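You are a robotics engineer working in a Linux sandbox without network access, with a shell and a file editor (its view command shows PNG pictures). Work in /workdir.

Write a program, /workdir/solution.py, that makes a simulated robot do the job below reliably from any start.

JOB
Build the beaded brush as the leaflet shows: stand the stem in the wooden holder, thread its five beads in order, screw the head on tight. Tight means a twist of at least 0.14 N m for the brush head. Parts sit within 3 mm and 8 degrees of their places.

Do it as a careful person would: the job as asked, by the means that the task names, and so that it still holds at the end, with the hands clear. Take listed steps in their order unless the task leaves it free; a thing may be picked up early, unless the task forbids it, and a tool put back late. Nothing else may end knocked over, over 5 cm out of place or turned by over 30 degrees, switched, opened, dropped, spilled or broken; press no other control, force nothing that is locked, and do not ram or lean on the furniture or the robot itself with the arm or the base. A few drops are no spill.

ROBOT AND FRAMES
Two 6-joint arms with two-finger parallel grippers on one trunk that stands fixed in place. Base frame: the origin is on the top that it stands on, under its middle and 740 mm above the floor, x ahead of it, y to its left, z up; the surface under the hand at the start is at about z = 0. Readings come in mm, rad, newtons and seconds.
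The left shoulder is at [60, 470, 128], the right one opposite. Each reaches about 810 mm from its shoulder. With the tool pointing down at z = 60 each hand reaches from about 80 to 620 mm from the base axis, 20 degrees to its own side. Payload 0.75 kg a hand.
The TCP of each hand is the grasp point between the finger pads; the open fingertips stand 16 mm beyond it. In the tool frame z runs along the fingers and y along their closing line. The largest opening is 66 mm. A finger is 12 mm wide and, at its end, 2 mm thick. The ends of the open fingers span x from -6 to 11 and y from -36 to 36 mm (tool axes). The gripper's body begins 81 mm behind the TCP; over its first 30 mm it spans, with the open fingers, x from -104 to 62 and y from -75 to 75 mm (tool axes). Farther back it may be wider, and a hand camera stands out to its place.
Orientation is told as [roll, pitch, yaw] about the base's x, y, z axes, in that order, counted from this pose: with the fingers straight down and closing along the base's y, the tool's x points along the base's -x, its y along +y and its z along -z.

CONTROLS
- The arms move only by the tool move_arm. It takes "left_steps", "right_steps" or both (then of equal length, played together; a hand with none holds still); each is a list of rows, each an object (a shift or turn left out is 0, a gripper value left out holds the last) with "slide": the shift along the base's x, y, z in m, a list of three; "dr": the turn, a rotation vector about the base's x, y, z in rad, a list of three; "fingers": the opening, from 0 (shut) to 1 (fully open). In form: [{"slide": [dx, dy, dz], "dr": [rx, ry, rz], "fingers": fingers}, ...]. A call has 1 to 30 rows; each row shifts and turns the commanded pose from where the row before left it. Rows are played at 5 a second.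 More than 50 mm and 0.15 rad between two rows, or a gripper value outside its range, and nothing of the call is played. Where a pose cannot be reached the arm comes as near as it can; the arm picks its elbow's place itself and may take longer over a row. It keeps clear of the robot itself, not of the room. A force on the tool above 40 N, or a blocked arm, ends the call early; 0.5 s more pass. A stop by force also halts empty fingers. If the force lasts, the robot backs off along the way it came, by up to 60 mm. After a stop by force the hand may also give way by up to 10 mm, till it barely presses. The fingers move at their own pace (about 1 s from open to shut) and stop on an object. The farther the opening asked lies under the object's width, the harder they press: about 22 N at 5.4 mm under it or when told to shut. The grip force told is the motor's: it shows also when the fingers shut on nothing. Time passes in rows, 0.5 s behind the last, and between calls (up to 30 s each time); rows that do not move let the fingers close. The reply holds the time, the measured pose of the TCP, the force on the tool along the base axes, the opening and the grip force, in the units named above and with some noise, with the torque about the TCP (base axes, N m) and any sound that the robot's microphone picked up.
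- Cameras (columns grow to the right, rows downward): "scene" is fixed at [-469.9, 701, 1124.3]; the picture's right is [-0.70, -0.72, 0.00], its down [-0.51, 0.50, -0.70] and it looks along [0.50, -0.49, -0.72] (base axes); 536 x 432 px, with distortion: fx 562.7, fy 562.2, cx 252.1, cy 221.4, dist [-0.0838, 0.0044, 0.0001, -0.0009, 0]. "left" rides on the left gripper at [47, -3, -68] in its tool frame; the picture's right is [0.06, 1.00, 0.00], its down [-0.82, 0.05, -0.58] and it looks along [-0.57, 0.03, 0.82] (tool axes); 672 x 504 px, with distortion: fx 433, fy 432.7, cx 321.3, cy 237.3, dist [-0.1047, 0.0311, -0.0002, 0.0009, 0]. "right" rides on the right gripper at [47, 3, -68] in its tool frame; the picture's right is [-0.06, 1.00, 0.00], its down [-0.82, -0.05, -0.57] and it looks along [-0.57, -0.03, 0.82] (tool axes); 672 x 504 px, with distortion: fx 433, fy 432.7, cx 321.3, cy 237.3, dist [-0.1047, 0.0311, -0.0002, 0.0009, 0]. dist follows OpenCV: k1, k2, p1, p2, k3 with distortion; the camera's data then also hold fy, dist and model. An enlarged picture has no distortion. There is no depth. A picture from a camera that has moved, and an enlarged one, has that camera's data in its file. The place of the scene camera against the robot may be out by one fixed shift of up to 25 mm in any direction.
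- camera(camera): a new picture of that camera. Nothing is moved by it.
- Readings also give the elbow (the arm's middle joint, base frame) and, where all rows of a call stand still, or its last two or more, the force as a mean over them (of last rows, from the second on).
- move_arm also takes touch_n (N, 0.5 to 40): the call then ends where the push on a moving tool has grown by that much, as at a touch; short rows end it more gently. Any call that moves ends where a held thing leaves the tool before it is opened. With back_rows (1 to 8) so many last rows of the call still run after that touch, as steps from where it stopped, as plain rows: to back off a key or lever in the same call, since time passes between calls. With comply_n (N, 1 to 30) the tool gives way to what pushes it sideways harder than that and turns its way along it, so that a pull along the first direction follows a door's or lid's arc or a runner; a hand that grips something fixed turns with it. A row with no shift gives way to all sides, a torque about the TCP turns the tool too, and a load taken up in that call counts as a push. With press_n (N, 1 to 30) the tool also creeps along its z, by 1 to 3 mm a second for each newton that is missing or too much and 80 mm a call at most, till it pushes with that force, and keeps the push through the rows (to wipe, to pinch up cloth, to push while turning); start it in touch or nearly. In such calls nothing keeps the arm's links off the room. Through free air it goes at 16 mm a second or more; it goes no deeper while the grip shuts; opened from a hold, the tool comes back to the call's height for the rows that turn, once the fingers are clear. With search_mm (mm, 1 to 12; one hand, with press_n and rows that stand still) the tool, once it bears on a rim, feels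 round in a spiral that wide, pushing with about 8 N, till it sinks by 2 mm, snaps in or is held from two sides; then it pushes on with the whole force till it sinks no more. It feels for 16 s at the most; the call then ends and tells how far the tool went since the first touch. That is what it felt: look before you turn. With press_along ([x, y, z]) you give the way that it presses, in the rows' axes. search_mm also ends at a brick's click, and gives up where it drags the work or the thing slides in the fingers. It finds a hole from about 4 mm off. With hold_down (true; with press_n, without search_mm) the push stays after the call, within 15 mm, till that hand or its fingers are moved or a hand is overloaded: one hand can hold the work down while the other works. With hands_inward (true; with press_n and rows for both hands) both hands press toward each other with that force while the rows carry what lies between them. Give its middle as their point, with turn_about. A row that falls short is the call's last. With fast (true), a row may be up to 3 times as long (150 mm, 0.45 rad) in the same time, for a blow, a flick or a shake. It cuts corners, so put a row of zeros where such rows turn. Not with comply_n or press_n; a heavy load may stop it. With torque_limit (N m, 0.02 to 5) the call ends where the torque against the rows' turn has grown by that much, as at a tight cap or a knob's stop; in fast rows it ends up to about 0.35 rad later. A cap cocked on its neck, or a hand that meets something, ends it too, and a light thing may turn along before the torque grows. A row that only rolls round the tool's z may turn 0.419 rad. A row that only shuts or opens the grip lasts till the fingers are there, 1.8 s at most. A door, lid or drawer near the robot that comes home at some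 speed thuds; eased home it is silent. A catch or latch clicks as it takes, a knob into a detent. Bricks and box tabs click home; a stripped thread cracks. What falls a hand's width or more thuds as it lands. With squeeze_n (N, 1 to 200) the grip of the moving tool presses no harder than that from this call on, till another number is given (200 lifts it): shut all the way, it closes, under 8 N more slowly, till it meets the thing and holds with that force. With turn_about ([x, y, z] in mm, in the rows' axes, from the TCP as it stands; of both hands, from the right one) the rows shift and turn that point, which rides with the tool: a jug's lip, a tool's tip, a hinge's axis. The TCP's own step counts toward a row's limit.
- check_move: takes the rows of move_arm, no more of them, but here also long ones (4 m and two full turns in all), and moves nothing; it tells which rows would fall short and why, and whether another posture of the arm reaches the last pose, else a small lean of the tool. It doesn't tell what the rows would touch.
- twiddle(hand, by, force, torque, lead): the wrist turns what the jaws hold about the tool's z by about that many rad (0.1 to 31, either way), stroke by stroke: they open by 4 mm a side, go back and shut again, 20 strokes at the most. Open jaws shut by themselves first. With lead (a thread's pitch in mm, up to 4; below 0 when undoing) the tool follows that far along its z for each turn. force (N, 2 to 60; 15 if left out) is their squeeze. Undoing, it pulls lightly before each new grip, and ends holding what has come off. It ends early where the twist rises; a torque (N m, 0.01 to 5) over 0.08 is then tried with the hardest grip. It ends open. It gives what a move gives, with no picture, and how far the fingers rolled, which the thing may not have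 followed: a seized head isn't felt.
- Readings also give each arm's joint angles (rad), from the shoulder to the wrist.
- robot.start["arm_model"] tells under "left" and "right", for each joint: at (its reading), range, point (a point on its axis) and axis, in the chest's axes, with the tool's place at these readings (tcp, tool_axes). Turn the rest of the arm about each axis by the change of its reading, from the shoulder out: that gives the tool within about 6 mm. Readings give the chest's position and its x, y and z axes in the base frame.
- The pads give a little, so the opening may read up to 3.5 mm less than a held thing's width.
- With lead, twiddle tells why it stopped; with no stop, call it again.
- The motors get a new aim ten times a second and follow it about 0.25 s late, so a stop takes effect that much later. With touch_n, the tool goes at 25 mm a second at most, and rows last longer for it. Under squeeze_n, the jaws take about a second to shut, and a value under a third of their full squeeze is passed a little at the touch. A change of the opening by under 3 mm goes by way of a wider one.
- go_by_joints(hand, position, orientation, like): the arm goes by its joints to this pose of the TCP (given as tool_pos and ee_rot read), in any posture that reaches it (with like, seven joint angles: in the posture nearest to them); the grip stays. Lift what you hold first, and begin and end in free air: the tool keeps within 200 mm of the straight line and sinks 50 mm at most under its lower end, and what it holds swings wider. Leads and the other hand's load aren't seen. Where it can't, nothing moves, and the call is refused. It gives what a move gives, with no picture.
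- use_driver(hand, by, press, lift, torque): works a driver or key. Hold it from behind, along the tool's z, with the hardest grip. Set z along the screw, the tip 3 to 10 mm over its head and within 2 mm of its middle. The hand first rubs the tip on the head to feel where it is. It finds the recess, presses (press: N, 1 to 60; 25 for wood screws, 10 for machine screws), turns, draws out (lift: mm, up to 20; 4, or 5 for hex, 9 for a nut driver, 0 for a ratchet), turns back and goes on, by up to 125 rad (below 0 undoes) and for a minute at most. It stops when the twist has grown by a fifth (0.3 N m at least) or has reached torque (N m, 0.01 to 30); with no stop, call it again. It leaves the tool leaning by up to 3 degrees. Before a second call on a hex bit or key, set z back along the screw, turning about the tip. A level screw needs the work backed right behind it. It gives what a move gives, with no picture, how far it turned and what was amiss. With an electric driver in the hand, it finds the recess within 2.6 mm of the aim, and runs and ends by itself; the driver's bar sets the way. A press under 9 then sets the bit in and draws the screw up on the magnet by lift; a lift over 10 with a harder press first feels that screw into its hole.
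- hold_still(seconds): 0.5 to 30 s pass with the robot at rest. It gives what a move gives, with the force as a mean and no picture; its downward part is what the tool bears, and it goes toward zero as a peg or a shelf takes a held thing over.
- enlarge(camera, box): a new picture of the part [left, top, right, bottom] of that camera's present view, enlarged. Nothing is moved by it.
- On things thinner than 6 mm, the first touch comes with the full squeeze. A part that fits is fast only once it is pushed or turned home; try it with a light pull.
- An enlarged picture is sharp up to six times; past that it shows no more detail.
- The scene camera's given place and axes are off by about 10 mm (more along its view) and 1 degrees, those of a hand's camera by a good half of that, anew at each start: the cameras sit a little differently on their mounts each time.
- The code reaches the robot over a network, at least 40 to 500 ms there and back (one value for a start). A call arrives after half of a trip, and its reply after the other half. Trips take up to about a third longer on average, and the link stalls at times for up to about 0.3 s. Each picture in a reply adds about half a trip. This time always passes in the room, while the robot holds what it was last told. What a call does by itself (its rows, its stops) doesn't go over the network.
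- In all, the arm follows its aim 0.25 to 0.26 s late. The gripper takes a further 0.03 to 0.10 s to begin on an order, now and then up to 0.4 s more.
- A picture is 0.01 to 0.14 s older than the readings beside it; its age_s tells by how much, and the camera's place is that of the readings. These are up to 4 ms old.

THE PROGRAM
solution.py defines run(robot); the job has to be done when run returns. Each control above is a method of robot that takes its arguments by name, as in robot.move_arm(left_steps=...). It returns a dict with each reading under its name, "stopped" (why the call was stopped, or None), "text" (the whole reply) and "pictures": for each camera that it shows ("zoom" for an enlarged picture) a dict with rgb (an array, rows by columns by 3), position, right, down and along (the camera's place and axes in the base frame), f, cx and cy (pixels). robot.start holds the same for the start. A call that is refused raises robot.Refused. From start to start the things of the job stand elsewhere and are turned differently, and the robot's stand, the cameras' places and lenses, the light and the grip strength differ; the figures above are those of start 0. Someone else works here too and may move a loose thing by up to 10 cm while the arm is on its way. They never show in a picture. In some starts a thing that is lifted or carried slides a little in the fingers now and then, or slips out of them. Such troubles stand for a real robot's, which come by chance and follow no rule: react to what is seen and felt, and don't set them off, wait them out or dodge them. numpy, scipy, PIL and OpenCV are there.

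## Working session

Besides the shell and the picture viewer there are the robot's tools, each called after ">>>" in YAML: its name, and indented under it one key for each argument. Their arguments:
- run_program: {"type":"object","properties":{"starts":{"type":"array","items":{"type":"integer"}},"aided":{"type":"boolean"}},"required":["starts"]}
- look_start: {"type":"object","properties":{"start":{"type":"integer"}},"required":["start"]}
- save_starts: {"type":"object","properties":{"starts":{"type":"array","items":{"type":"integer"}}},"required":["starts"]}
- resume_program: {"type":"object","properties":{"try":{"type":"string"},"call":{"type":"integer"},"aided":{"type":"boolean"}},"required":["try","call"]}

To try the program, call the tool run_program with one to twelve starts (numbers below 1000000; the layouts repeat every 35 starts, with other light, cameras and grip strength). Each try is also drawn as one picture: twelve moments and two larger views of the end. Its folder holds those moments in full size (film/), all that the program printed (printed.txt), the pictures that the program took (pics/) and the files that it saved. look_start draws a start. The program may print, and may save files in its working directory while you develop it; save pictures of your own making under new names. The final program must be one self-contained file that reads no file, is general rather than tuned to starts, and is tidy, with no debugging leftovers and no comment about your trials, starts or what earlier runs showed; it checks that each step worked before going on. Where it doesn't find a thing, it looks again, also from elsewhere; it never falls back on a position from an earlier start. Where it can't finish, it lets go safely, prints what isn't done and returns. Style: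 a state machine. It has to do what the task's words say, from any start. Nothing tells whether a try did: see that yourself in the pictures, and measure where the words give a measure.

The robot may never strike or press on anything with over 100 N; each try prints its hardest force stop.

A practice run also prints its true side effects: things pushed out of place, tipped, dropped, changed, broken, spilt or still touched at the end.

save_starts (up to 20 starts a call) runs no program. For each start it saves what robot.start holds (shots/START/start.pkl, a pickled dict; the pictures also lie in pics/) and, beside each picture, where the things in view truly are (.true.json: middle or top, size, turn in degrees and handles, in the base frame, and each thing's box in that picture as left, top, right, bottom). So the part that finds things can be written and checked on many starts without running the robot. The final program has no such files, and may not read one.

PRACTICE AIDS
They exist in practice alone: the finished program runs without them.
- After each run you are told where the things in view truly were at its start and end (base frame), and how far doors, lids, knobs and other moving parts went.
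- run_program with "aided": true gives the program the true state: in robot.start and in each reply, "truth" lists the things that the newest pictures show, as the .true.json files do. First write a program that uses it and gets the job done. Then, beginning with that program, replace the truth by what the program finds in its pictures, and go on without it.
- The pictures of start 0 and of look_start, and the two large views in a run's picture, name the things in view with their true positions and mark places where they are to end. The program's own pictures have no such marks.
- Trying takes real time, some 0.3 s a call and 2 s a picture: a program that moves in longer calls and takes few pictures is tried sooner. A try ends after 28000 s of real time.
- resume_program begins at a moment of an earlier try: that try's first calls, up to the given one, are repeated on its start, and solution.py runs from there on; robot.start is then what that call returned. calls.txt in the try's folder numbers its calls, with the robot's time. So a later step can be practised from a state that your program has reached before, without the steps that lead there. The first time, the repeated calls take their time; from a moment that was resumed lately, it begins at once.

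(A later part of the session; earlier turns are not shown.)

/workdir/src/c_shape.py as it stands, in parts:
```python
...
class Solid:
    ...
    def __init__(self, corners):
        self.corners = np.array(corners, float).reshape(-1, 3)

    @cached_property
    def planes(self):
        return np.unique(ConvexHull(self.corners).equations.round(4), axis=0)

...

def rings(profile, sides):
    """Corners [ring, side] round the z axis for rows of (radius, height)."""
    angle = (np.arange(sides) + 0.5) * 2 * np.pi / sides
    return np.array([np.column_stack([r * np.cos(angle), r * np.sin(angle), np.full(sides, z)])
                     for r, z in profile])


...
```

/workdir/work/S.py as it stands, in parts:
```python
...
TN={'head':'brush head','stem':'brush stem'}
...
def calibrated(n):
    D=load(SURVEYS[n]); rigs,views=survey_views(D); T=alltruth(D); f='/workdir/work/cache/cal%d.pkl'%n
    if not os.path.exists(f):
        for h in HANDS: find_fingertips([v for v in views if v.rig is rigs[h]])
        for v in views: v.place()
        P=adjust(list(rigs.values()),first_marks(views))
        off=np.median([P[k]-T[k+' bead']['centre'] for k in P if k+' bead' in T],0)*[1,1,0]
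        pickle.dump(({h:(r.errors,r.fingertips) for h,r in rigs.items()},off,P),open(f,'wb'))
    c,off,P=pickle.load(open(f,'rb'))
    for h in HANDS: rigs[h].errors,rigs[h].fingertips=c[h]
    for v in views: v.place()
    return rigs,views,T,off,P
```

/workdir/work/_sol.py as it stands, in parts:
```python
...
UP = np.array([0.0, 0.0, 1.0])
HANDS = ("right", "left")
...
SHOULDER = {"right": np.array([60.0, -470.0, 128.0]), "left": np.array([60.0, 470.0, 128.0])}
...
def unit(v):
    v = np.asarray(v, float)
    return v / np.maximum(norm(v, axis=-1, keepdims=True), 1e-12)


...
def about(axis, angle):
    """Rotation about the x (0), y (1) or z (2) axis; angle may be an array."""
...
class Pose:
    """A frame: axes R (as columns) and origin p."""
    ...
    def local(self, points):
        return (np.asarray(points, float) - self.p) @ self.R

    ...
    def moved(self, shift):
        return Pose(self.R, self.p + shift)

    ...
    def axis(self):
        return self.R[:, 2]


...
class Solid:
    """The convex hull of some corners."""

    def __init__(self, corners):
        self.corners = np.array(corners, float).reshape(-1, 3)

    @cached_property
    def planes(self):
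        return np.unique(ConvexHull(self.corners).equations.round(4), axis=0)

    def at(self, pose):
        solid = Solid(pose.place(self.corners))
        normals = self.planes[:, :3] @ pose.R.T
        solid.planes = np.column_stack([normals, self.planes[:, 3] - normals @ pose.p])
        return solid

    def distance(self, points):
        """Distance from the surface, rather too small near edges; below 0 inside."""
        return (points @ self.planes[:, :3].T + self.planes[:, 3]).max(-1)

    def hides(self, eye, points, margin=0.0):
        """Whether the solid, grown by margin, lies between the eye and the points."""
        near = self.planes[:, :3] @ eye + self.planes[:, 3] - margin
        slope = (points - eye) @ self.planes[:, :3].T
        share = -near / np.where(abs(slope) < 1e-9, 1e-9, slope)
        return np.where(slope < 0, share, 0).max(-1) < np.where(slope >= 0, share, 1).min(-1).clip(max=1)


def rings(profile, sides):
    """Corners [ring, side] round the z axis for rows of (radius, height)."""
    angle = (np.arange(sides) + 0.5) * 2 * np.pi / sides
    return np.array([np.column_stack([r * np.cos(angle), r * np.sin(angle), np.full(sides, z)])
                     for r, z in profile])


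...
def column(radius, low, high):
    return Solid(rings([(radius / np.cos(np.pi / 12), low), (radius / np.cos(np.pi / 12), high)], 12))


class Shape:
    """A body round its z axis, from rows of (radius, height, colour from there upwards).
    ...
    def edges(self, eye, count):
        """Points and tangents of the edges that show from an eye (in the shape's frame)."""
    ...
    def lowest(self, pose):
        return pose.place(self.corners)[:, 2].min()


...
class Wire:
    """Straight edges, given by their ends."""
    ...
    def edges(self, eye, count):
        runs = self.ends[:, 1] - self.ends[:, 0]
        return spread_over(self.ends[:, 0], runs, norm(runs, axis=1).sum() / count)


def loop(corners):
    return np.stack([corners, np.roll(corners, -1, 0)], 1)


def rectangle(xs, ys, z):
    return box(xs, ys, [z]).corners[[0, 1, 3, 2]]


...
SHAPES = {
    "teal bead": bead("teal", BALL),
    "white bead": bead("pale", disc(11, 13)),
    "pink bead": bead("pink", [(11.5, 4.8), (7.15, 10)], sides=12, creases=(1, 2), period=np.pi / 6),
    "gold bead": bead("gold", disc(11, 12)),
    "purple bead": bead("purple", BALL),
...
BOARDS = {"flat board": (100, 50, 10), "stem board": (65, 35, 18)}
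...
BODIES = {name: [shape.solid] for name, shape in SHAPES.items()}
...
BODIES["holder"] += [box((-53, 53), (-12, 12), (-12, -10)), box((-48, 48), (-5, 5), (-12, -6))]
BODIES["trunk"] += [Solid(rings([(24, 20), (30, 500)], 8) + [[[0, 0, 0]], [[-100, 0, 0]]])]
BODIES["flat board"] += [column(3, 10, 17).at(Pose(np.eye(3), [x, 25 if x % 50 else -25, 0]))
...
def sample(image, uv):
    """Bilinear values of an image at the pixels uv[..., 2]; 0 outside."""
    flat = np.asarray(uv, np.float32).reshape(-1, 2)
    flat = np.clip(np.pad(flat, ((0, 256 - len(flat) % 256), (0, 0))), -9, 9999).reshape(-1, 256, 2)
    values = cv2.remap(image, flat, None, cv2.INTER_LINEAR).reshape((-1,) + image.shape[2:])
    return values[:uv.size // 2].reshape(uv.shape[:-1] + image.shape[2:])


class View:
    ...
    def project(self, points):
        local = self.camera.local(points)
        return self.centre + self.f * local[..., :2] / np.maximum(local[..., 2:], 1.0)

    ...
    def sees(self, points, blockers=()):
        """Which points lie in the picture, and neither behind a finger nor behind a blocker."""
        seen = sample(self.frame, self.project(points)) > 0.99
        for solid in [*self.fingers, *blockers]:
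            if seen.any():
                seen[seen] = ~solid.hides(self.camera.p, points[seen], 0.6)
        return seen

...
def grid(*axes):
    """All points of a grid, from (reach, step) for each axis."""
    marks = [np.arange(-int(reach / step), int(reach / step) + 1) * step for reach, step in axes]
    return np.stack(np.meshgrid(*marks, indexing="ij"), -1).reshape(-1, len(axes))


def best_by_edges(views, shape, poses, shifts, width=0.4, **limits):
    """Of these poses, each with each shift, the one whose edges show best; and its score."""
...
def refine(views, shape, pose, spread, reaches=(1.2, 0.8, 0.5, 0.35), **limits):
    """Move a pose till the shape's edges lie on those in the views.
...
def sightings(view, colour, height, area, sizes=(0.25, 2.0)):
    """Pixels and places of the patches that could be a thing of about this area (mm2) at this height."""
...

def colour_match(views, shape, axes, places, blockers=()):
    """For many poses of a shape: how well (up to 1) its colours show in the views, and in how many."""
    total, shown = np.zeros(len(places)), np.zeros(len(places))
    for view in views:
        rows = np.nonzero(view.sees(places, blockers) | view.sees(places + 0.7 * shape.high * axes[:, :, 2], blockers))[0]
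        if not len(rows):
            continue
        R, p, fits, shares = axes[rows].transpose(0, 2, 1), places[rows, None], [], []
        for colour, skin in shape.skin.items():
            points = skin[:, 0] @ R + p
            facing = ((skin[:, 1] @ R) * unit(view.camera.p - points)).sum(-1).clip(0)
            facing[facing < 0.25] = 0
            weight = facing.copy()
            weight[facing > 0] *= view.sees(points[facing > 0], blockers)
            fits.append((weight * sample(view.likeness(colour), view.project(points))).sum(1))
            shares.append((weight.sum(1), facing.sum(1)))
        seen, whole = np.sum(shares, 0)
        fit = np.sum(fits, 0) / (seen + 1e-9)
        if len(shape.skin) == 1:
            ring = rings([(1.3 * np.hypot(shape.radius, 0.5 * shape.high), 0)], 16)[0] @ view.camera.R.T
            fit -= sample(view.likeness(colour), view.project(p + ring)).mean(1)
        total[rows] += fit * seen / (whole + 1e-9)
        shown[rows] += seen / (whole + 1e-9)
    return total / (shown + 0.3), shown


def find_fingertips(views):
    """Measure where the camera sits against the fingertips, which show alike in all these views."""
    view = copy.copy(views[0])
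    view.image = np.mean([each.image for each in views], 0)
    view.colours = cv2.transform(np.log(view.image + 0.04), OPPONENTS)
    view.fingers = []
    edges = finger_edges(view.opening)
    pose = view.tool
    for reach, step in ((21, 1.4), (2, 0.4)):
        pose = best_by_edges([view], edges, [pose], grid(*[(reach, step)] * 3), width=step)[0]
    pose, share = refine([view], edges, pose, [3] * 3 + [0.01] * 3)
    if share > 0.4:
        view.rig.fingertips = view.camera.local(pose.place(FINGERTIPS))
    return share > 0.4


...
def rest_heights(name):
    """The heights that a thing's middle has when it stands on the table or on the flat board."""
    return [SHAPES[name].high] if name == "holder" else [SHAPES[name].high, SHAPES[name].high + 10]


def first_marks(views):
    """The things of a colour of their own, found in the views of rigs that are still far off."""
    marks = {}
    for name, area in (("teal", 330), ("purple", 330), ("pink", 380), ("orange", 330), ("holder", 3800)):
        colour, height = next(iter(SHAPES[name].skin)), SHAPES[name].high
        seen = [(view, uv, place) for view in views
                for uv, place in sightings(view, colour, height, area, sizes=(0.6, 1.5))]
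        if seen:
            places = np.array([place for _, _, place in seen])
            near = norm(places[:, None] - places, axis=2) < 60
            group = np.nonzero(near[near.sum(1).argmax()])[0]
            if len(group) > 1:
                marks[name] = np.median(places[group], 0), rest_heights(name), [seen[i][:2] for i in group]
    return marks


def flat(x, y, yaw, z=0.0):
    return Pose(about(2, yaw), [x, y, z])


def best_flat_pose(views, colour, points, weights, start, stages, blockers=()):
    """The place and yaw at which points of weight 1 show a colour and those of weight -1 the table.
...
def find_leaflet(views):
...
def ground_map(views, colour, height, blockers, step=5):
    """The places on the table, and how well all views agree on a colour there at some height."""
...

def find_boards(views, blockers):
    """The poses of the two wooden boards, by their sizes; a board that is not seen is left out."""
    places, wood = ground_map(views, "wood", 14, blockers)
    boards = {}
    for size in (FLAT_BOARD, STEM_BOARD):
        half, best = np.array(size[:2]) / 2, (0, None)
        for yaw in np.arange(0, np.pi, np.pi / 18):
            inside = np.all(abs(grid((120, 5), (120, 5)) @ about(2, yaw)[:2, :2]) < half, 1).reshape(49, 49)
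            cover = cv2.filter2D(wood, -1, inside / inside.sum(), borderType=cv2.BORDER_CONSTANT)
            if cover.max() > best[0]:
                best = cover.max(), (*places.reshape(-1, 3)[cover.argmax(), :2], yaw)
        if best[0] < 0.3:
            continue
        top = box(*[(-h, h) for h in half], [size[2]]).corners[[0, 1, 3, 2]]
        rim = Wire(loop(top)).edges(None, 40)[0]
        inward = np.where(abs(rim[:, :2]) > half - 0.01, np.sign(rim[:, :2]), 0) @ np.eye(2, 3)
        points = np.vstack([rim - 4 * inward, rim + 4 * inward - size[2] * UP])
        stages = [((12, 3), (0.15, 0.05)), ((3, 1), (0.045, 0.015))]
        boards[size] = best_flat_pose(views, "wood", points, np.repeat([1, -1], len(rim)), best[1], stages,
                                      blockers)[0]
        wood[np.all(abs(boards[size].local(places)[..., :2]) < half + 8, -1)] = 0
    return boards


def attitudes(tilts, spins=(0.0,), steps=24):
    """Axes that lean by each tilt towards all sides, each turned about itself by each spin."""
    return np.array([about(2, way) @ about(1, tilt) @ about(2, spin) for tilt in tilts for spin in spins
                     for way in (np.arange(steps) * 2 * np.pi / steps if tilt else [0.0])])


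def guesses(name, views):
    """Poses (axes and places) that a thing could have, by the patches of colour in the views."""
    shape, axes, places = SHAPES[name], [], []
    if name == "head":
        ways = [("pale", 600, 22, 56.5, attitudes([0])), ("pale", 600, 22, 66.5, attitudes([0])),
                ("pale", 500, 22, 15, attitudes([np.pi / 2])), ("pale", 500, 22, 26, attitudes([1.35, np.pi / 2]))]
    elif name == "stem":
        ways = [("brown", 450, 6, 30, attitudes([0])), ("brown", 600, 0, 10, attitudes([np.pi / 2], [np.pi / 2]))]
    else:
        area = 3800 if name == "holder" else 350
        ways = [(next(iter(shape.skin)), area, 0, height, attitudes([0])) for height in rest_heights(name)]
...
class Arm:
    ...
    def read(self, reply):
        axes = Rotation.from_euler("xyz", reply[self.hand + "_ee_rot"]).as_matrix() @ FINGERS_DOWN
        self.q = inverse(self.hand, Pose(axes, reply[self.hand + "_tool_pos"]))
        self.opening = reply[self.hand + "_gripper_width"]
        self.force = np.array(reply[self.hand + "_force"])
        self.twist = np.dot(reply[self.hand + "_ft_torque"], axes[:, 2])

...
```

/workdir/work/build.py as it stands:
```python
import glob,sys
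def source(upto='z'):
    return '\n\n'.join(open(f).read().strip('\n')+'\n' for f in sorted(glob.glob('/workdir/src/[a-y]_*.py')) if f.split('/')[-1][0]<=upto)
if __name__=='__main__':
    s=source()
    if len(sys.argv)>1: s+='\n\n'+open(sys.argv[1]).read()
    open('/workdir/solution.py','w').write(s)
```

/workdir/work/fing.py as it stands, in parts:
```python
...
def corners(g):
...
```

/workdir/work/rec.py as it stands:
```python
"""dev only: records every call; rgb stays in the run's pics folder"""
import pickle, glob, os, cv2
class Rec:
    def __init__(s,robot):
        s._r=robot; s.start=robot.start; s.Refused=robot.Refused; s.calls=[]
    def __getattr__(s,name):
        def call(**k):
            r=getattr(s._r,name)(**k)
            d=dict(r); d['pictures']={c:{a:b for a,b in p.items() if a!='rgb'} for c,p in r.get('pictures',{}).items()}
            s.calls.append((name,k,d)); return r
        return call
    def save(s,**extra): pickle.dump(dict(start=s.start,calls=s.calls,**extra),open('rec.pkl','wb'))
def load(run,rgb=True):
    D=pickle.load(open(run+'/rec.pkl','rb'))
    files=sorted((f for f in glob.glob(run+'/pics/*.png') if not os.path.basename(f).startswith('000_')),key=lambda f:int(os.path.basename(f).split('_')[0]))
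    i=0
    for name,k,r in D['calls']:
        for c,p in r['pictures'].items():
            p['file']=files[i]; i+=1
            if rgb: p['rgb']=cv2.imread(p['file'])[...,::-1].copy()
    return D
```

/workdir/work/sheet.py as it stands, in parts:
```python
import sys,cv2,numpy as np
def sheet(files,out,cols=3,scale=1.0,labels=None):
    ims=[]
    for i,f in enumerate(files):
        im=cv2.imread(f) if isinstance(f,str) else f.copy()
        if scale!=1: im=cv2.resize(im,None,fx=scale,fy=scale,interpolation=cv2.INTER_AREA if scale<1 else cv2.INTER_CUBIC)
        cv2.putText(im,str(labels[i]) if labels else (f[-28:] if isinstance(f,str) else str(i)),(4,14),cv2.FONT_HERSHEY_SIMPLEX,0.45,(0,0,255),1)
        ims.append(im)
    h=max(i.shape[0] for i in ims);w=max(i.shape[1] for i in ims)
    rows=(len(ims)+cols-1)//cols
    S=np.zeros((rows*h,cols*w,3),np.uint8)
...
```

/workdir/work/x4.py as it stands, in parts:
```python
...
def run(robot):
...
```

View /workdir/work/s0.png

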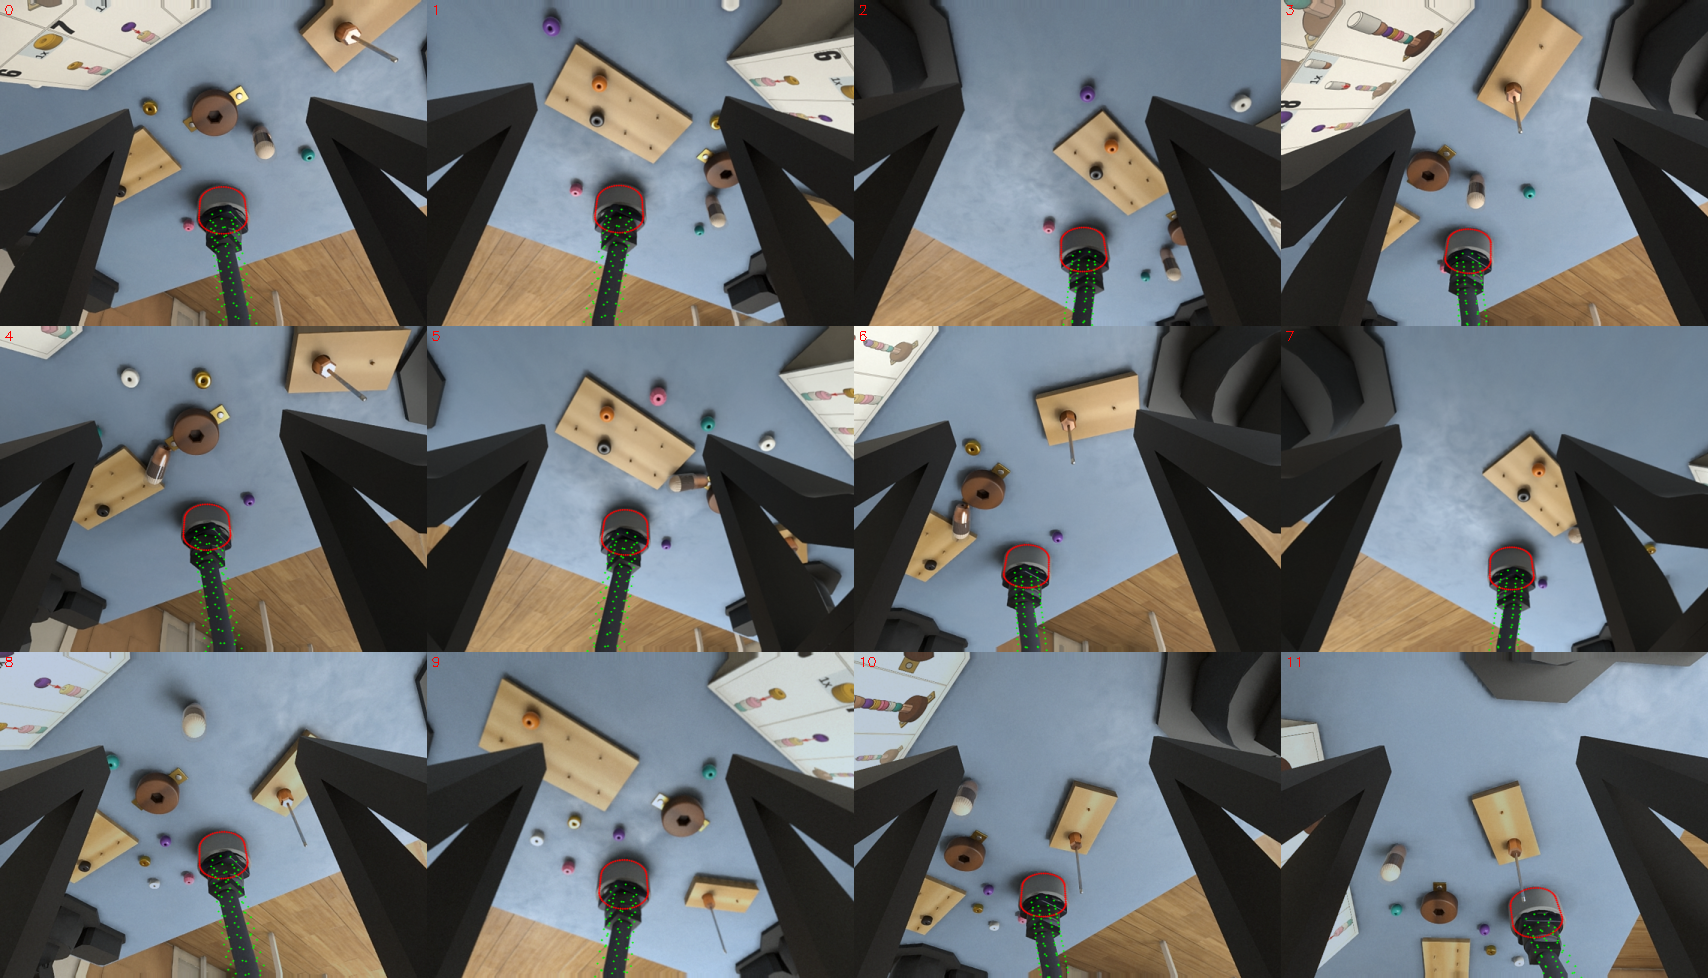

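```bash
cd /workdir; python3 - <<'EOF'
p='/workdir/src/c_shape.py'; s=open(p).read()
s=s.replace('''BODIES["trunk"] += [Solid(rings([(24, 20), (30, 500)], 8) + [[[0, 0, 0]], [[-100, 0, 0]]])]''','''BODIES["trunk"] += [column(37, 20, 85), Solid(rings([(26, 20), (32, 500)], 8) - [[[0, 0, 0]], [[100, 0, 0]]])]''')
s=s.replace('''    def at(self, pose):
        solid = Solid(pose.place(self.corners))''','''    @cached_property
    def bounds(self):
        return self.corners.min(0), self.corners.max(0)

    def at(self, pose):
        solid = Solid(pose.place(self.corners))''')
open(p,'w').write(s)

p='/workdir/src/e_fit.py'; s=open(p).read()
a=s.index('def colour_match'); b=s.index('def find_fingertips')
s=s[:a]+'''def colour_match(views, shape, axes, places, blockers=(), doubt=0.3):
    """For many poses of a shape: how well (up to 1) all its colours show in the views.

    doubt counts as so many views against each pose, which weighs down those that are seen little.
    """
    fit, shown = np.zeros((2, len(shape.skin), len(places)))
    for view in views:
        ends = places + 0.7 * shape.high * axes[:, :, 2]
        rows = np.nonzero(view.sees(places, blockers) | view.sees(ends, blockers))[0]
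        if not len(rows):
            continue
        R, p = axes[rows].transpose(0, 2, 1), places[rows, None]
        for i, (colour, skin) in enumerate(shape.skin.items()):
            points = skin[:, 0] @ R + p
            facing = ((skin[:, 1] @ R) * unit(view.camera.p - points)).sum(-1)
            weight = facing * (facing > 0.25)
            weight /= weight.sum(1, keepdims=True) + 1e-9
            weight[weight > 0] *= view.sees(points[weight > 0], blockers)
            likeness = sample(view.likeness(colour), view.project(points))
            if len(shape.skin) == 1:
                ring = rings([(1.3 * np.hypot(shape.radius, 0.5 * shape.high), 0)], 16)[0] @ view.camera.R.T
                likeness -= sample(view.likeness(colour), view.project(p + ring)).mean(1, keepdims=True)
            fit[i, rows] += (weight * likeness).sum(1)
            shown[i, rows] += weight.sum(1)
    return np.exp(np.log((fit / (shown + doubt)).clip(0.01)).mean(0))


'''+s[b:]
open(p,'w').write(s)

p='/workdir/src/f_world.py'; s=open(p).read()
s=s.replace('''(("teal", 330), ("purple", 330), ("pink", 380), ("orange", 330), ("holder", 3800)):''','''(("teal bead", 330), ("purple bead", 330), ("pink bead", 380), ("orange bead", 330),
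                       ("holder", 3800)):''')
a=s.index('def find_boards'); 
s=s[:a]+'''def find_boards(views, blockers):
    """The poses of the two wooden boards, by their sizes; a board that is not seen is left out."""
    places, wood = ground_map(views, "wood", 14, blockers)
    boards = {}
    for name, (length, width, height) in BOARDS.items():
        half, best = np.array([length, width]), (0, None)
        for yaw in np.arange(0, np.pi, np.pi / 18):
            inside = np.all(abs(grid((120, 5), (120, 5)) @ about(2, yaw)[:2, :2]) < half, 1).reshape(49, 49)
            cover = cv2.filter2D(wood, -1, inside / inside.sum(), borderType=cv2.BORDER_CONSTANT)
            if cover.max() > best[0]:
                best = cover.max(), (*places.reshape(-1, 3)[cover.argmax(), :2], yaw)
        if best[0] < 0.3:
            continue
        rim = Wire(loop(rectangle((-length, length), (-width, width), height))).edges(None, 40)[0]
        outward = np.where(abs(rim[:, :2]) > half - 0.01, np.sign(rim[:, :2]), 0) @ np.eye(2, 3)
        points = np.vstack([rim - 4 * outward, rim + 4 * outward - height * UP])
        stages = [((12, 3), (0.15, 0.05)), ((3, 1), (0.045, 0.015))]
        boards[name] = best_flat_pose(views, "wood", points, np.repeat([1, -1], len(rim)), best[1], stages,
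                                      blockers)[0]
        wood[np.all(abs(boards[name].local(places)[..., :2]) < half + 8, -1)] = 0
    return boards


def attitudes(tilts, spins=(0.0,), steps=24):
    """Axes that lean by each tilt towards all sides, each turned about itself by each spin."""
    return np.array([about(2, way) @ about(1, tilt) @ about(2, spin) for tilt in tilts for spin in spins
                     for way in (np.arange(steps) * 2 * np.pi / steps if tilt else [0.0])])


def guesses(name, views):
    """Poses (axes and places) that a thing could have, by the patches of colour in the views."""
    shape, upright, axes, places = SHAPES[name], attitudes([0]), [np.zeros((0, 3, 3))], [np.zeros((0, 3))]
    if name == "head":
        ways = [("pale", 600, 22, 56.5, upright), ("pale", 600, 22, 66.5, upright),
                ("pale", 500, 22, 15, attitudes([np.pi / 2])), ("pale", 500, 22, 26, attitudes([1.35, np.pi / 2]))]
    elif name == "stem":
        ways = [("brown", 450, 6, 30, upright), ("brown", 600, 0, 10, attitudes([np.pi / 2]))]
    else:
        area = 3800 if name == "holder" else 350
        ways = [(next(iter(shape.skin)), area, 0, height, upright) for height in rest_heights(name)]
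    for colour, area, offset, height, turns in ways:
        found = [place for view in views for _, place in sightings(view, colour, height, area)]
        for i, place in enumerate(found):
            if all(norm(place - other) > 2.5 for other in found[:i]):
                axes.append(turns)
                places.append(place - offset * turns[:, :, 2])
    return np.concatenate(axes), np.concatenate(places)


def centre_by_colour(views, shape, pose, blockers, reach, doubt=0.3):
    """Shift a pose by up to about reach to where the shape's colours show best; also gives the score."""
    for step in (reach / 2, reach / 5):
        places = pose.p + grid(*[(2.1 * step, step)] * 3)
        scores = colour_match(views, shape, np.repeat(pose.R[None], len(places), 0), places, blockers, doubt)
        pose = Pose(pose.R, places[scores.argmax()])
    return pose, scores.max()


def locate(name, views, blockers, hints=()):
    """The likeliest rough pose of a thing in some views, and its score. hints: poses to try as well."""
    shape, doubt = SHAPES[name], 0.2 + 0.08 * len(views)
    axes, places = guesses(name, views)
    free = np.ones(len(places), bool)
    for solid in blockers:
        free &= solid.distance(places) > 0
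    axes, places, poses = axes[free], places[free], list(hints)
    scores = colour_match(views, shape, axes, places, blockers, doubt)
    while len(poses) < len(hints) + 3 and scores.max(initial=0) > 0.05:
        poses.append(Pose(axes[scores.argmax()], places[scores.argmax()]))
        scores[norm(places - poses[-1].p, axis=1) < 15] = 0
    fits = [centre_by_colour(views, shape, pose, blockers, 4.0, doubt) for pose in poses]
    return max(fits, key=lambda fit: fit[1], default=(None, 0.0))


def levelled(pose):
    """The same round thing, its frame turned about its axis till the y axis lies level."""
    x, y, z = pose.axis
    return Pose(about(2, np.arctan2(y, x)) @ about(1, np.arccos(np.clip(z, -1, 1))), pose.p)


def study(name, views, rough, blockers):
    """The exact pose of a thing in close views, and the share of its edges that were found."""
    shape = SHAPES[name]
    spins = np.arange(0, shape.period, np.pi / 18) if shape.period else [0.0]
    if "bead" in name:
        groups = [attitudes([0], spins), attitudes([np.pi / 2], spins[::2])[:],
                  attitudes([0.35, 0.65, 0.95, 1.25], spins[::2])]
    elif rough.axis[2] > 0.95:
        groups = [attitudes([0], spins)]
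    else:
        ways = np.arange(0, 2 * np.pi, 0.08) if name == "stem" else np.arange(-0.3, 0.31, 0.1)
        groups = [[about(2, way) @ rough.R @ about(2, spin) for way in ways for spin in spins[::2]]]
    fits = []
    for group in groups:
        pose = best_by_edges(views, shape, [Pose(R, rough.p) for R in group], grid(*[(2.4, 1.2)] * 3), 0.8,
                             blockers=blockers)[0]
        standing = pose.axis[2] > 0.999
        spread = [2, 2, 2, *[0.01 if standing else 0.12] * 2, 0.1]
        pose, share = refine(views, shape, pose, spread, blockers=blockers)
        fits.append((share + 0.03 * standing, pose, share))
    pose, share = max(fits, key=lambda fit: fit[0])[1:]
    return (pose if shape.period else levelled(pose)), share


class World:
    """The poses of the things on the table, as far as they are known."""

    LOOSE = ("head", "stem", "pink bead", "teal bead", "purple bead", "orange bead", "gold bead", "white bead",
             "black bead")

    def __init__(self):
        self.poses = {"trunk": flat(0, 0, 0, 20)}
        self.fitted = []

    def solids(self, without=()):
        things = [(name, pose) for name, pose in self.poses.items() if name not in without]
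        things += [("arm", flat(*SHOULDER[hand][:2], 0)) for hand in HANDS]
        return [solid.at(pose) for name, pose in things for solid in BODIES[name]]

    def blockers(self, name):
        """The solids that may hide a thing from a camera."""
        return [BODIES[other][0].at(pose) for other, pose in self.poses.items() if other not in (name, *BOARDS)] \\
            + [solid.at(self.poses["trunk"]) for solid in BODIES["trunk"][1:]] \\
            + [BODIES[board][0].at(self.poses[board].moved(-2 * UP)) for board in BOARDS if board in self.poses]

    def hints(self, name):
        """Where a thing may well stand: the stem in a hole of its board."""
        if name != "stem" or "stem board" not in self.poses:
            return []
        return [self.poses["stem board"] @ flat(x, 0, 0, 24) for x in (-30, 30)]

    def take_stock(self, views):
        """Find all that is not yet part of the brush in the views of a survey."""
        loose = [name for name in self.LOOSE if name not in self.fitted]
        for name in loose + list(BOARDS):
            self.poses.pop(name, None)
        self.poses["trunk"] = refine(views, SHAPES["trunk"], flat(0, 0, 0, 20), [4, 4, 0, 0, 0, 0], (5, 3, 2))[0]
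        leaflet = find_leaflet(views)
        if leaflet:
            self.poses["leaflet"] = leaflet
        self.poses.update(find_boards(views, self.blockers(None)))
        for name in ["holder"] * ("holder" not in self.poses) + loose:
            pose, score = locate(name, views, self.blockers(name), self.hints(name))
            if score > 0.2:
                self.put(name, pose)

    def put(self, name, pose):
        """Note a pose, set down on what the thing rests on."""
        level = SHAPES[name].lowest(pose)
        shift = min((rest - level for rest in ((0, 6) if name == "stem" else (0, 10, 18, 24))), key=abs)
        self.poses[name] = pose.moved(shift * UP)
'''
open(p,'w').write(s)
EOF
cd work; sed -i "s/off=np.median(\[P\[k\]-T\[k+' bead'\]\['centre'\] for k in P if k+' bead' in T\],0)/off=np.median([P[k]-T[k]['centre'] for k in P if k in T],0)/" S.py
cat > t12.py <<'EOF'
from S import *
import _sol,multiprocessing as mp
def one(n):
    rigs,views,T,off,P=calibrated(n); t=time.time(); W=World(); sc={}
    def loc(name,*a):
        r=locate(name,*a); sc[name]=r[1]; return r
    _sol.locate=loc
    W.take_stock(views); out='%2d trunk %.0f '%(n,norm((W.poses['trunk'].p-off)[:2]))
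    for b,k in(('flat board',200),('stem board',130)): out+='B%.0f '%norm((W.poses[b].p-off-T['parts board%d'%k]['centre'])[:2]) if b in W.poses and 'parts board%d'%k in T else 'B? '
    for nm in W.LOOSE:
        if nm not in W.poses: out+='%s NONE(%.2f) '%(nm[:4],sc[nm]); continue
        p=W.poses[nm]; c=p.place([0,0,44]) if nm=='stem' else p.p; tt=T.get(TN.get(nm,nm))
        e=norm(c-off-tt['centre']) if tt else -1
        out+='%s %s%.0f(%.2f) '%(nm[:4],'!!'*int(e>5),e,sc[nm])
    return out+'t%.0f'%(time.time()-t)
if __name__=='__main__':
    with mp.Pool(2) as p:
        for o in p.imap(one,[int(a) for a in sys.argv[1:]] or range(35)): print(o)
EOF
export OMP_NUM_THREADS=1 OPENBLAS_NUM_THREADS=1; time python3 t12.py
```

```text
 0 trunk 4 B0 B3 head !!11(0.35) stem 0(0.59) pink 1(0.81) teal 0(0.84) purp 1(0.84) oran 2(0.68) gold !!5(0.63) whit 2(0.75) blac 2(0.51) t17
 1 trunk 5 B3 B1 head 1(0.56) stem 2(0.53) pink 1(0.78) teal 0(0.82) purp 0(0.85) oran 0(0.64) gold 1(0.83) whit 1(0.81) blac 1(0.67) t24
 2 trunk 7 B2 B4 head 2(0.53) stem 3(0.48) pink 3(0.76) teal 3(0.82) purp 1(0.83) oran 1(0.68) gold 0(0.61) whit 1(0.76) blac 1(0.61) t22
 3 trunk 5 B3 B4 head 1(0.55) stem 4(0.53) pink 3(0.81) teal 3(0.74) purp 4(0.73) oran 3(0.78) gold 2(0.59) whit !!10(0.75) blac 3(0.57) t20
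 4 trunk 4 B1 B4 head 2(0.49) stem !!6(0.49) pink 1(0.82) teal 1(0.74) purp 1(0.86) oran 1(0.76) gold 1(0.80) whit 1(0.66) blac 1(0.65) t18
 5 trunk 7 B2 B3 head 2(0.38) stem 3(0.55) pink 0(0.89) teal 2(0.87) purp 1(0.87) oran 1(0.77) gold 1(0.81) whit 1(0.84) blac 1(0.57) t17
 6 trunk 5 B1 B3 head 4(0.49) stem 3(0.47) pink 1(0.83) teal 2(0.82) purp 1(0.79) oran 1(0.81) gold 2(0.82) whit 1(0.78) blac 1(0.61) t20
 7 trunk 4 B1 B5 head 2(0.54) stem 2(0.34) pink 0(0.85) teal 3(0.76) purp 2(0.86) oran 1(0.63) gold 2(0.72) whit 2(0.74) blac 1(0.50) t26
 8 trunk 5 B2 B7 head 4(0.49) stem !!8(0.55) pink 2(0.78) teal 3(0.77) purp 2(0.83) oran 1(0.71) gold 2(0.80) whit 4(0.76) blac 3(0.46) t19
 9 trunk 5 B0 B5 head 1(0.49) stem 2(0.44) pink 1(0.83) teal 2(0.82) purp 2(0.84) oran 1(0.79) gold 1(0.76) whit 2(0.80) blac 2(0.62) t22
10 trunk 5 B2 B0 head 3(0.52) stem !!6(0.49) pink 1(0.84) teal 0(0.84) purp 2(0.85) oran 1(0.74) gold 1(0.77) whit 1(0.73) blac 3(0.61) t21
11 trunk 5 B2 B2 head 2(0.58) stem 2(0.60) pink 1(0.82) teal 1(0.87) purp 1(0.57) oran 1(0.71) gold 3(0.76) whit 1(0.71) blac !!8(0.51) t18
12 trunk 5 B2 B2 head 1(0.54) stem !!7(0.48) pink 1(0.81) teal 3(0.82) purp 2(0.82) oran 1(0.76) gold 2(0.60) whit 3(0.81) blac 2(0.49) t22
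13 trunk 5 B1 B1 head 2(0.36) stem !!6(0.58) pink 0(0.82) teal 1(0.87) purp 0(0.86) oran 0(0.74) gold 1(0.82) whit 1(0.77) blac !!8(0.63) t21
14 trunk 6 B2 B5 head 2(0.65) stem 2(0.42) pink 1(0.83) teal 1(0.84) purp 0(0.70) oran 1(0.63) gold 2(0.77) whit 1(0.79) blac 3(0.43) t25
15 trunk 6 B1 B4 head 2(0.46) stem 4(0.44) pink 1(0.84) teal 1(0.83) purp 1(0.85) oran 1(0.65) gold 2(0.69) whit 1(0.83) blac !!8(0.58) t21
16 trunk 3 B2 B5 head 2(0.55) stem 4(0.46) pink 1(0.78) teal 1(0.86) purp 1(0.83) oran 0(0.75) gold 2(0.75) whit 2(0.79) blac 3(0.46) t19
17 trunk 5 B2 B2 head 2(0.36) stem 0(0.49) pink 1(0.85) teal 1(0.83) purp 2(0.81) oran 1(0.79) gold 1(0.78) whit 1(0.78) blac 2(0.59) t20
18 trunk 4 B1 B4 head !!6(0.39) stem 4(0.57) pink 3(0.75) teal 1(0.84) purp 3(0.85) oran 1(0.67) gold 4(0.71) whit 1(0.79) blac 1(0.62) t17
19 trunk 5 B2 B4 head 1(0.60) stem !!7(0.60) pink 0(0.67) teal 2(0.82) purp 2(0.84) oran 0(0.72) gold 2(0.82) whit 2(0.76) blac 3(0.45) t18
20 trunk 5 B2 B3 head 2(0.41) stem 1(0.54) pink 0(0.87) teal 0(0.85) purp 1(0.71) oran 0(0.76) gold 2(0.75) whit 1(0.78) blac 1(0.64) t21
21 trunk 6 B1 B4 head 1(0.49) stem !!6(0.51) pink 1(0.84) teal 1(0.81) purp 1(0.85) oran 3(0.76) gold 4(0.66) whit 2(0.82) blac 2(0.59) t20
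22 trunk 6 B2 B2 head 1(0.58) stem 1(0.53) pink 0(0.88) teal 0(0.83) purp 1(0.80) oran 1(0.76) gold 2(0.70) whit 3(0.44) blac 2(0.56) t22
23 trunk 5 B1 B1 head 3(0.61) stem !!6(0.48) pink 0(0.85) teal 0(0.84) purp 1(0.82) oran 0(0.80) gold 1(0.70) whit 1(0.78) blac 1(0.56) t21
24 trunk 6 B1 B3 head 2(0.55) stem 3(0.54) pink 1(0.83) teal 2(0.84) purp 2(0.75) oran 3(0.60) gold 1(0.64) whit 3(0.82) blac 2(0.59) t25
25 trunk 5 B2 B2 head 1(0.54) stem 1(0.61) pink 1(0.86) teal 1(0.77) purp 0(0.82) oran 1(0.80) gold 1(0.71) whit 1(0.83) blac 1(0.66) t25
26 trunk 6 B2 B5 head 2(0.45) stem 2(0.53) pink 2(0.78) teal 2(0.78) purp 1(0.84) oran 1(0.67) gold 0(0.73) whit 1(0.58) blac 2(0.58) t23
27 trunk 5 B1 B2 head 0(0.66) stem 1(0.50) pink 0(0.86) teal 0(0.86) purp 1(0.77) oran 0(0.76) gold 1(0.82) whit 1(0.86) blac 2(0.46) t24
28 trunk 5 B2 B1 head 3(0.65) stem 1(0.53) pink 0(0.81) teal 0(0.84) purp 1(0.84) oran 2(0.62) gold 1(0.79) whit 1(0.81) blac 1(0.62) t20
29 trunk 4 B2 B3 head 4(0.50) stem 2(0.32) pink 1(0.65) teal 2(0.87) purp 1(0.83) oran 1(0.60) gold 1(0.66) whit 1(0.58) blac !!8(0.54) t21
30 trunk 5 B1 B2 head 2(0.76) stem !!6(0.57) pink 1(0.80) teal 0(0.83) purp 1(0.82) oran 1(0.77) gold 2(0.79) whit 1(0.75) blac 1(0.61) t22
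31 trunk 3 B4 B5 head 2(0.51) stem 2(0.45) pink 0(0.74) teal 3(0.83) purp 1(0.83) oran !!6(0.54) gold 2(0.72) whit 3(0.53) blac 3(0.64) t23
32 trunk 5 B2 B7 head 1(0.53) stem 1(0.48) pink 1(0.81) teal 1(0.82) purp 1(0.80) oran 1(0.68) gold 1(0.72) whit 1(0.66) blac 2(0.63) t23
33 trunk 3 B1 B5 head 2(0.72) stem 2(0.56) pink 1(0.69) teal 0(0.78) purp 1(0.87) oran 0(0.71) gold 1(0.73) whit 1(0.76) blac 2(0.46) t19
34 trunk 5 B1 B3 head 2(0.38) stem 1(0.46) pink 0(0.83) teal 1(0.85) purp 0(0.86) oran 0(0.74) gold 0(0.64) whit 1(0.84) blac !!8(0.47) t17
real	6m21.095s
user	12m5.268s
sys	0m15.907s
```

```bash
cd /workdir/work; export OMP_NUM_THREADS=1 OPENBLAS_NUM_THREADS=1; cat > t17.py <<'EOF'
from S import *
import cProfile,pstats
for n in (1,5,9,14,19,27):
    rigs,views,T,off,P=calibrated(n)
    for r in (41,43,45):
        sh=Shape([(r, -20, "dark"), (r, 20, "dark")])
        p,s=refine(views, sh, flat(0, 0, 0, 20), [4, 4, 0, 0, 0, 0], (5, 3, 2,1.2)); print(r,(p.p-off)[:2],'%.2f'%s,end=' | ')
    print()
W=World(); cProfile.run('W.take_stock(views)','prof'); pstats.Stats('prof').sort_stats('tottime').print_stats(7)
EOF
python3 t17.py | cut -c1-150 | grep -v '^$'
```

```text
41 [0.58 1.14] 0.18 | 43 [-0.4  -0.47] 0.19 | 45 [5.15 0.97] 0.28 | 
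41 [-3.73  2.24] 0.17 | 43 [-4.7   1.47] 0.15 | 45 [-7.25  2.71] 0.21 | 
41 [-7.2   1.52] 0.21 | 43 [-6.71 -0.29] 0.22 | 45 [-4.8  -1.26] 0.23 | 
41 [1.17 1.06] 0.16 | 43 [5.01 2.01] 0.17 | 45 [5.87 1.4 ] 0.25 | 
41 [-2.3  -0.72] 0.16 | 43 [-3.21  0.63] 0.18 | 45 [-5.14  0.37] 0.21 | 
41 [ 8.72 -0.99] 0.23 | 43 [6.56 0.68] 0.27 | 45 [ 4.88 -0.81] 0.27 | 
Wed Dec 23 00:33:51 2026    prof
         1312803 function calls (1312741 primitive calls) in 26.538 seconds
   Ordered by: internal time
   List reduced from 299 to 7 due to restriction <7>
   ncalls  tottime  percall  cumtime  percall filename:lineno(function)
   123442   11.554    0.000   11.554    0.000 {method 'reduce' of 'numpy.ufunc' objects}
    30664    8.636    0.000   20.324    0.001 /workdir/work/_sol.py:168(hides)
     3060    1.346    0.000   22.329    0.007 /workdir/work/_sol.py:519(sees)
       68    0.841    0.012   24.729    0.364 /workdir/work/_sol.py:654(colour_match)
    31510    0.693    0.000    0.693    0.000 {built-in method builtins.abs}
     5224    0.615    0.000    0.968    0.000 /workdir/work/_sol.py:502(project)
     8017    0.357    0.000    0.361    0.000 /workdir/work/_sol.py:86(local)
```

```bash
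cd /workdir; python3 - <<'EOF'
p='/workdir/src/c_shape.py'; s=open(p).read()
a=s.index('    @cached_property\n    def bounds'); b=s.index('def rings(')
s=s[:a]+'''    def at(self, pose):
        solid = Solid(pose.place(self.corners))
        normals = self.planes[:, :3] @ pose.R.T
        solid.planes = np.column_stack([normals, self.planes[:, 3] - normals @ pose.p])
        return solid

    def distance(self, points):
        """Distance of points[n, 3] from the surface, rather too small near edges; below 0 inside."""
        return (self.planes[:, :3] @ points.T + self.planes[:, 3:]).max(0)

    def hides(self, eye, points, margin=0.0):
        """Whether the solid, grown by margin, lies between the eye and each of points[n, 3]."""
        sights, way = points - eye, self.middle - eye
        hidden = sights @ way > 0 if way @ way > self.size ** 2 else np.ones(len(points), bool)
        hidden &= (sights @ way) ** 2 >= (way @ way - (self.size + margin) ** 2) * np.einsum("ij,ij->i", sights, sights)
        if hidden.any():
            outside = self.planes[:, :3] @ eye + self.planes[:, 3] - margin
            nearing = -self.planes[:, :3] @ sights[hidden].T / np.where(outside == 0, 1e-9, outside)[:, None]
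            entry = nearing[outside > 0].min(0, initial=np.inf)
            hidden[hidden] = entry > nearing[outside <= 0].max(0, initial=1.0)
        return hidden


'''+s[b:]
s=s.replace('''        self.corners = np.array(corners, float).reshape(-1, 3)

    @cached''','''        self.corners = np.array(corners, float).reshape(-1, 3)
        self.middle = (self.corners.min(0) + self.corners.max(0)) / 2
        self.size = norm(self.corners - self.middle, axis=1).max()

    @cached''')
open(p,'w').write(s)
EOF
cd work; export OMP_NUM_THREADS=1 OPENBLAS_NUM_THREADS=1; sed -i 's/(41,43,45)/(47,49,51)/' t17.py; cat >> t17.py <<'EOF'
rng=np.random.default_rng(0); so=SHAPES['head'].solid
def old(self,eye,points,margin=0.):
    near = self.planes[:, :3] @ eye + self.planes[:, 3] - margin
    slope = (points - eye) @ self.planes[:, :3].T
    share = -near / np.where(abs(slope) < 1e-9, 1e-9, slope)
    return np.where(slope < 0, share, 0).max(-1) < np.where(slope >= 0, share, 1).min(-1).clip(max=1)
for k in range(6):
    e=rng.normal(0,30,3); P=rng.normal(0,40,(5000,3)); print(old(so,e,P,.6).sum(),(old(so,e,P,.6)!=so.hides(e,P,.6)).sum(),end='; ')
EOF
python3 t17.py | cut -c1-150 | grep -v '^$'
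```

```text
47 [ 3.31 -0.28] 0.30 | 49 [ 0.91 -0.6 ] 0.31 | 51 [-0.71 -0.99] 0.37 | 
47 [-5.44  1.75] 0.24 | 49 [-0.41  1.64] 0.34 | 51 [-1.99  2.53] 0.35 | 
47 [-2.74 -1.93] 0.24 | 49 [ 1.09 -1.71] 0.32 | 51 [-0.34 -1.25] 0.27 | 
47 [3.76 1.42] 0.29 | 49 [1.39 0.46] 0.34 | 51 [-0.47  1.11] 0.31 | 
47 [-3.86 -2.21] 0.23 | 49 [ 1.26 -1.37] 0.36 | 51 [-0.53 -1.16] 0.33 | 
47 [ 2.69 -0.79] 0.30 | 49 [ 0.31 -0.59] 0.37 | 51 [-1.71 -0.18] 0.35 | 
Wed Dec 23 00:34:16 2026    prof
         1299977 function calls (1299916 primitive calls) in 8.656 seconds
   Ordered by: internal time
   List reduced from 302 to 7 due to restriction <7>
   ncalls  tottime  percall  cumtime  percall filename:lineno(function)
    30664    1.677    0.000    2.500    0.000 /workdir/work/_sol.py:166(hides)
     3060    1.280    0.000    4.377    0.001 /workdir/work/_sol.py:522(sees)
   106028    0.897    0.000    0.897    0.000 {method 'reduce' of 'numpy.ufunc' objects}
       68    0.866    0.013    6.982    0.103 /workdir/work/_sol.py:657(colour_match)
    30664    0.658    0.000    0.658    0.000 {built-in method numpy._core._multiarray_umath.c_einsum}
     5224    0.646    0.000    1.009    0.000 /workdir/work/_sol.py:505(project)
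     8017    0.369    0.000    0.372    0.000 /workdir/work/_sol.py:86(local)
5000 0; 1903 0; 1346 0; 862 1; 1628 0; 2161 0; 
```

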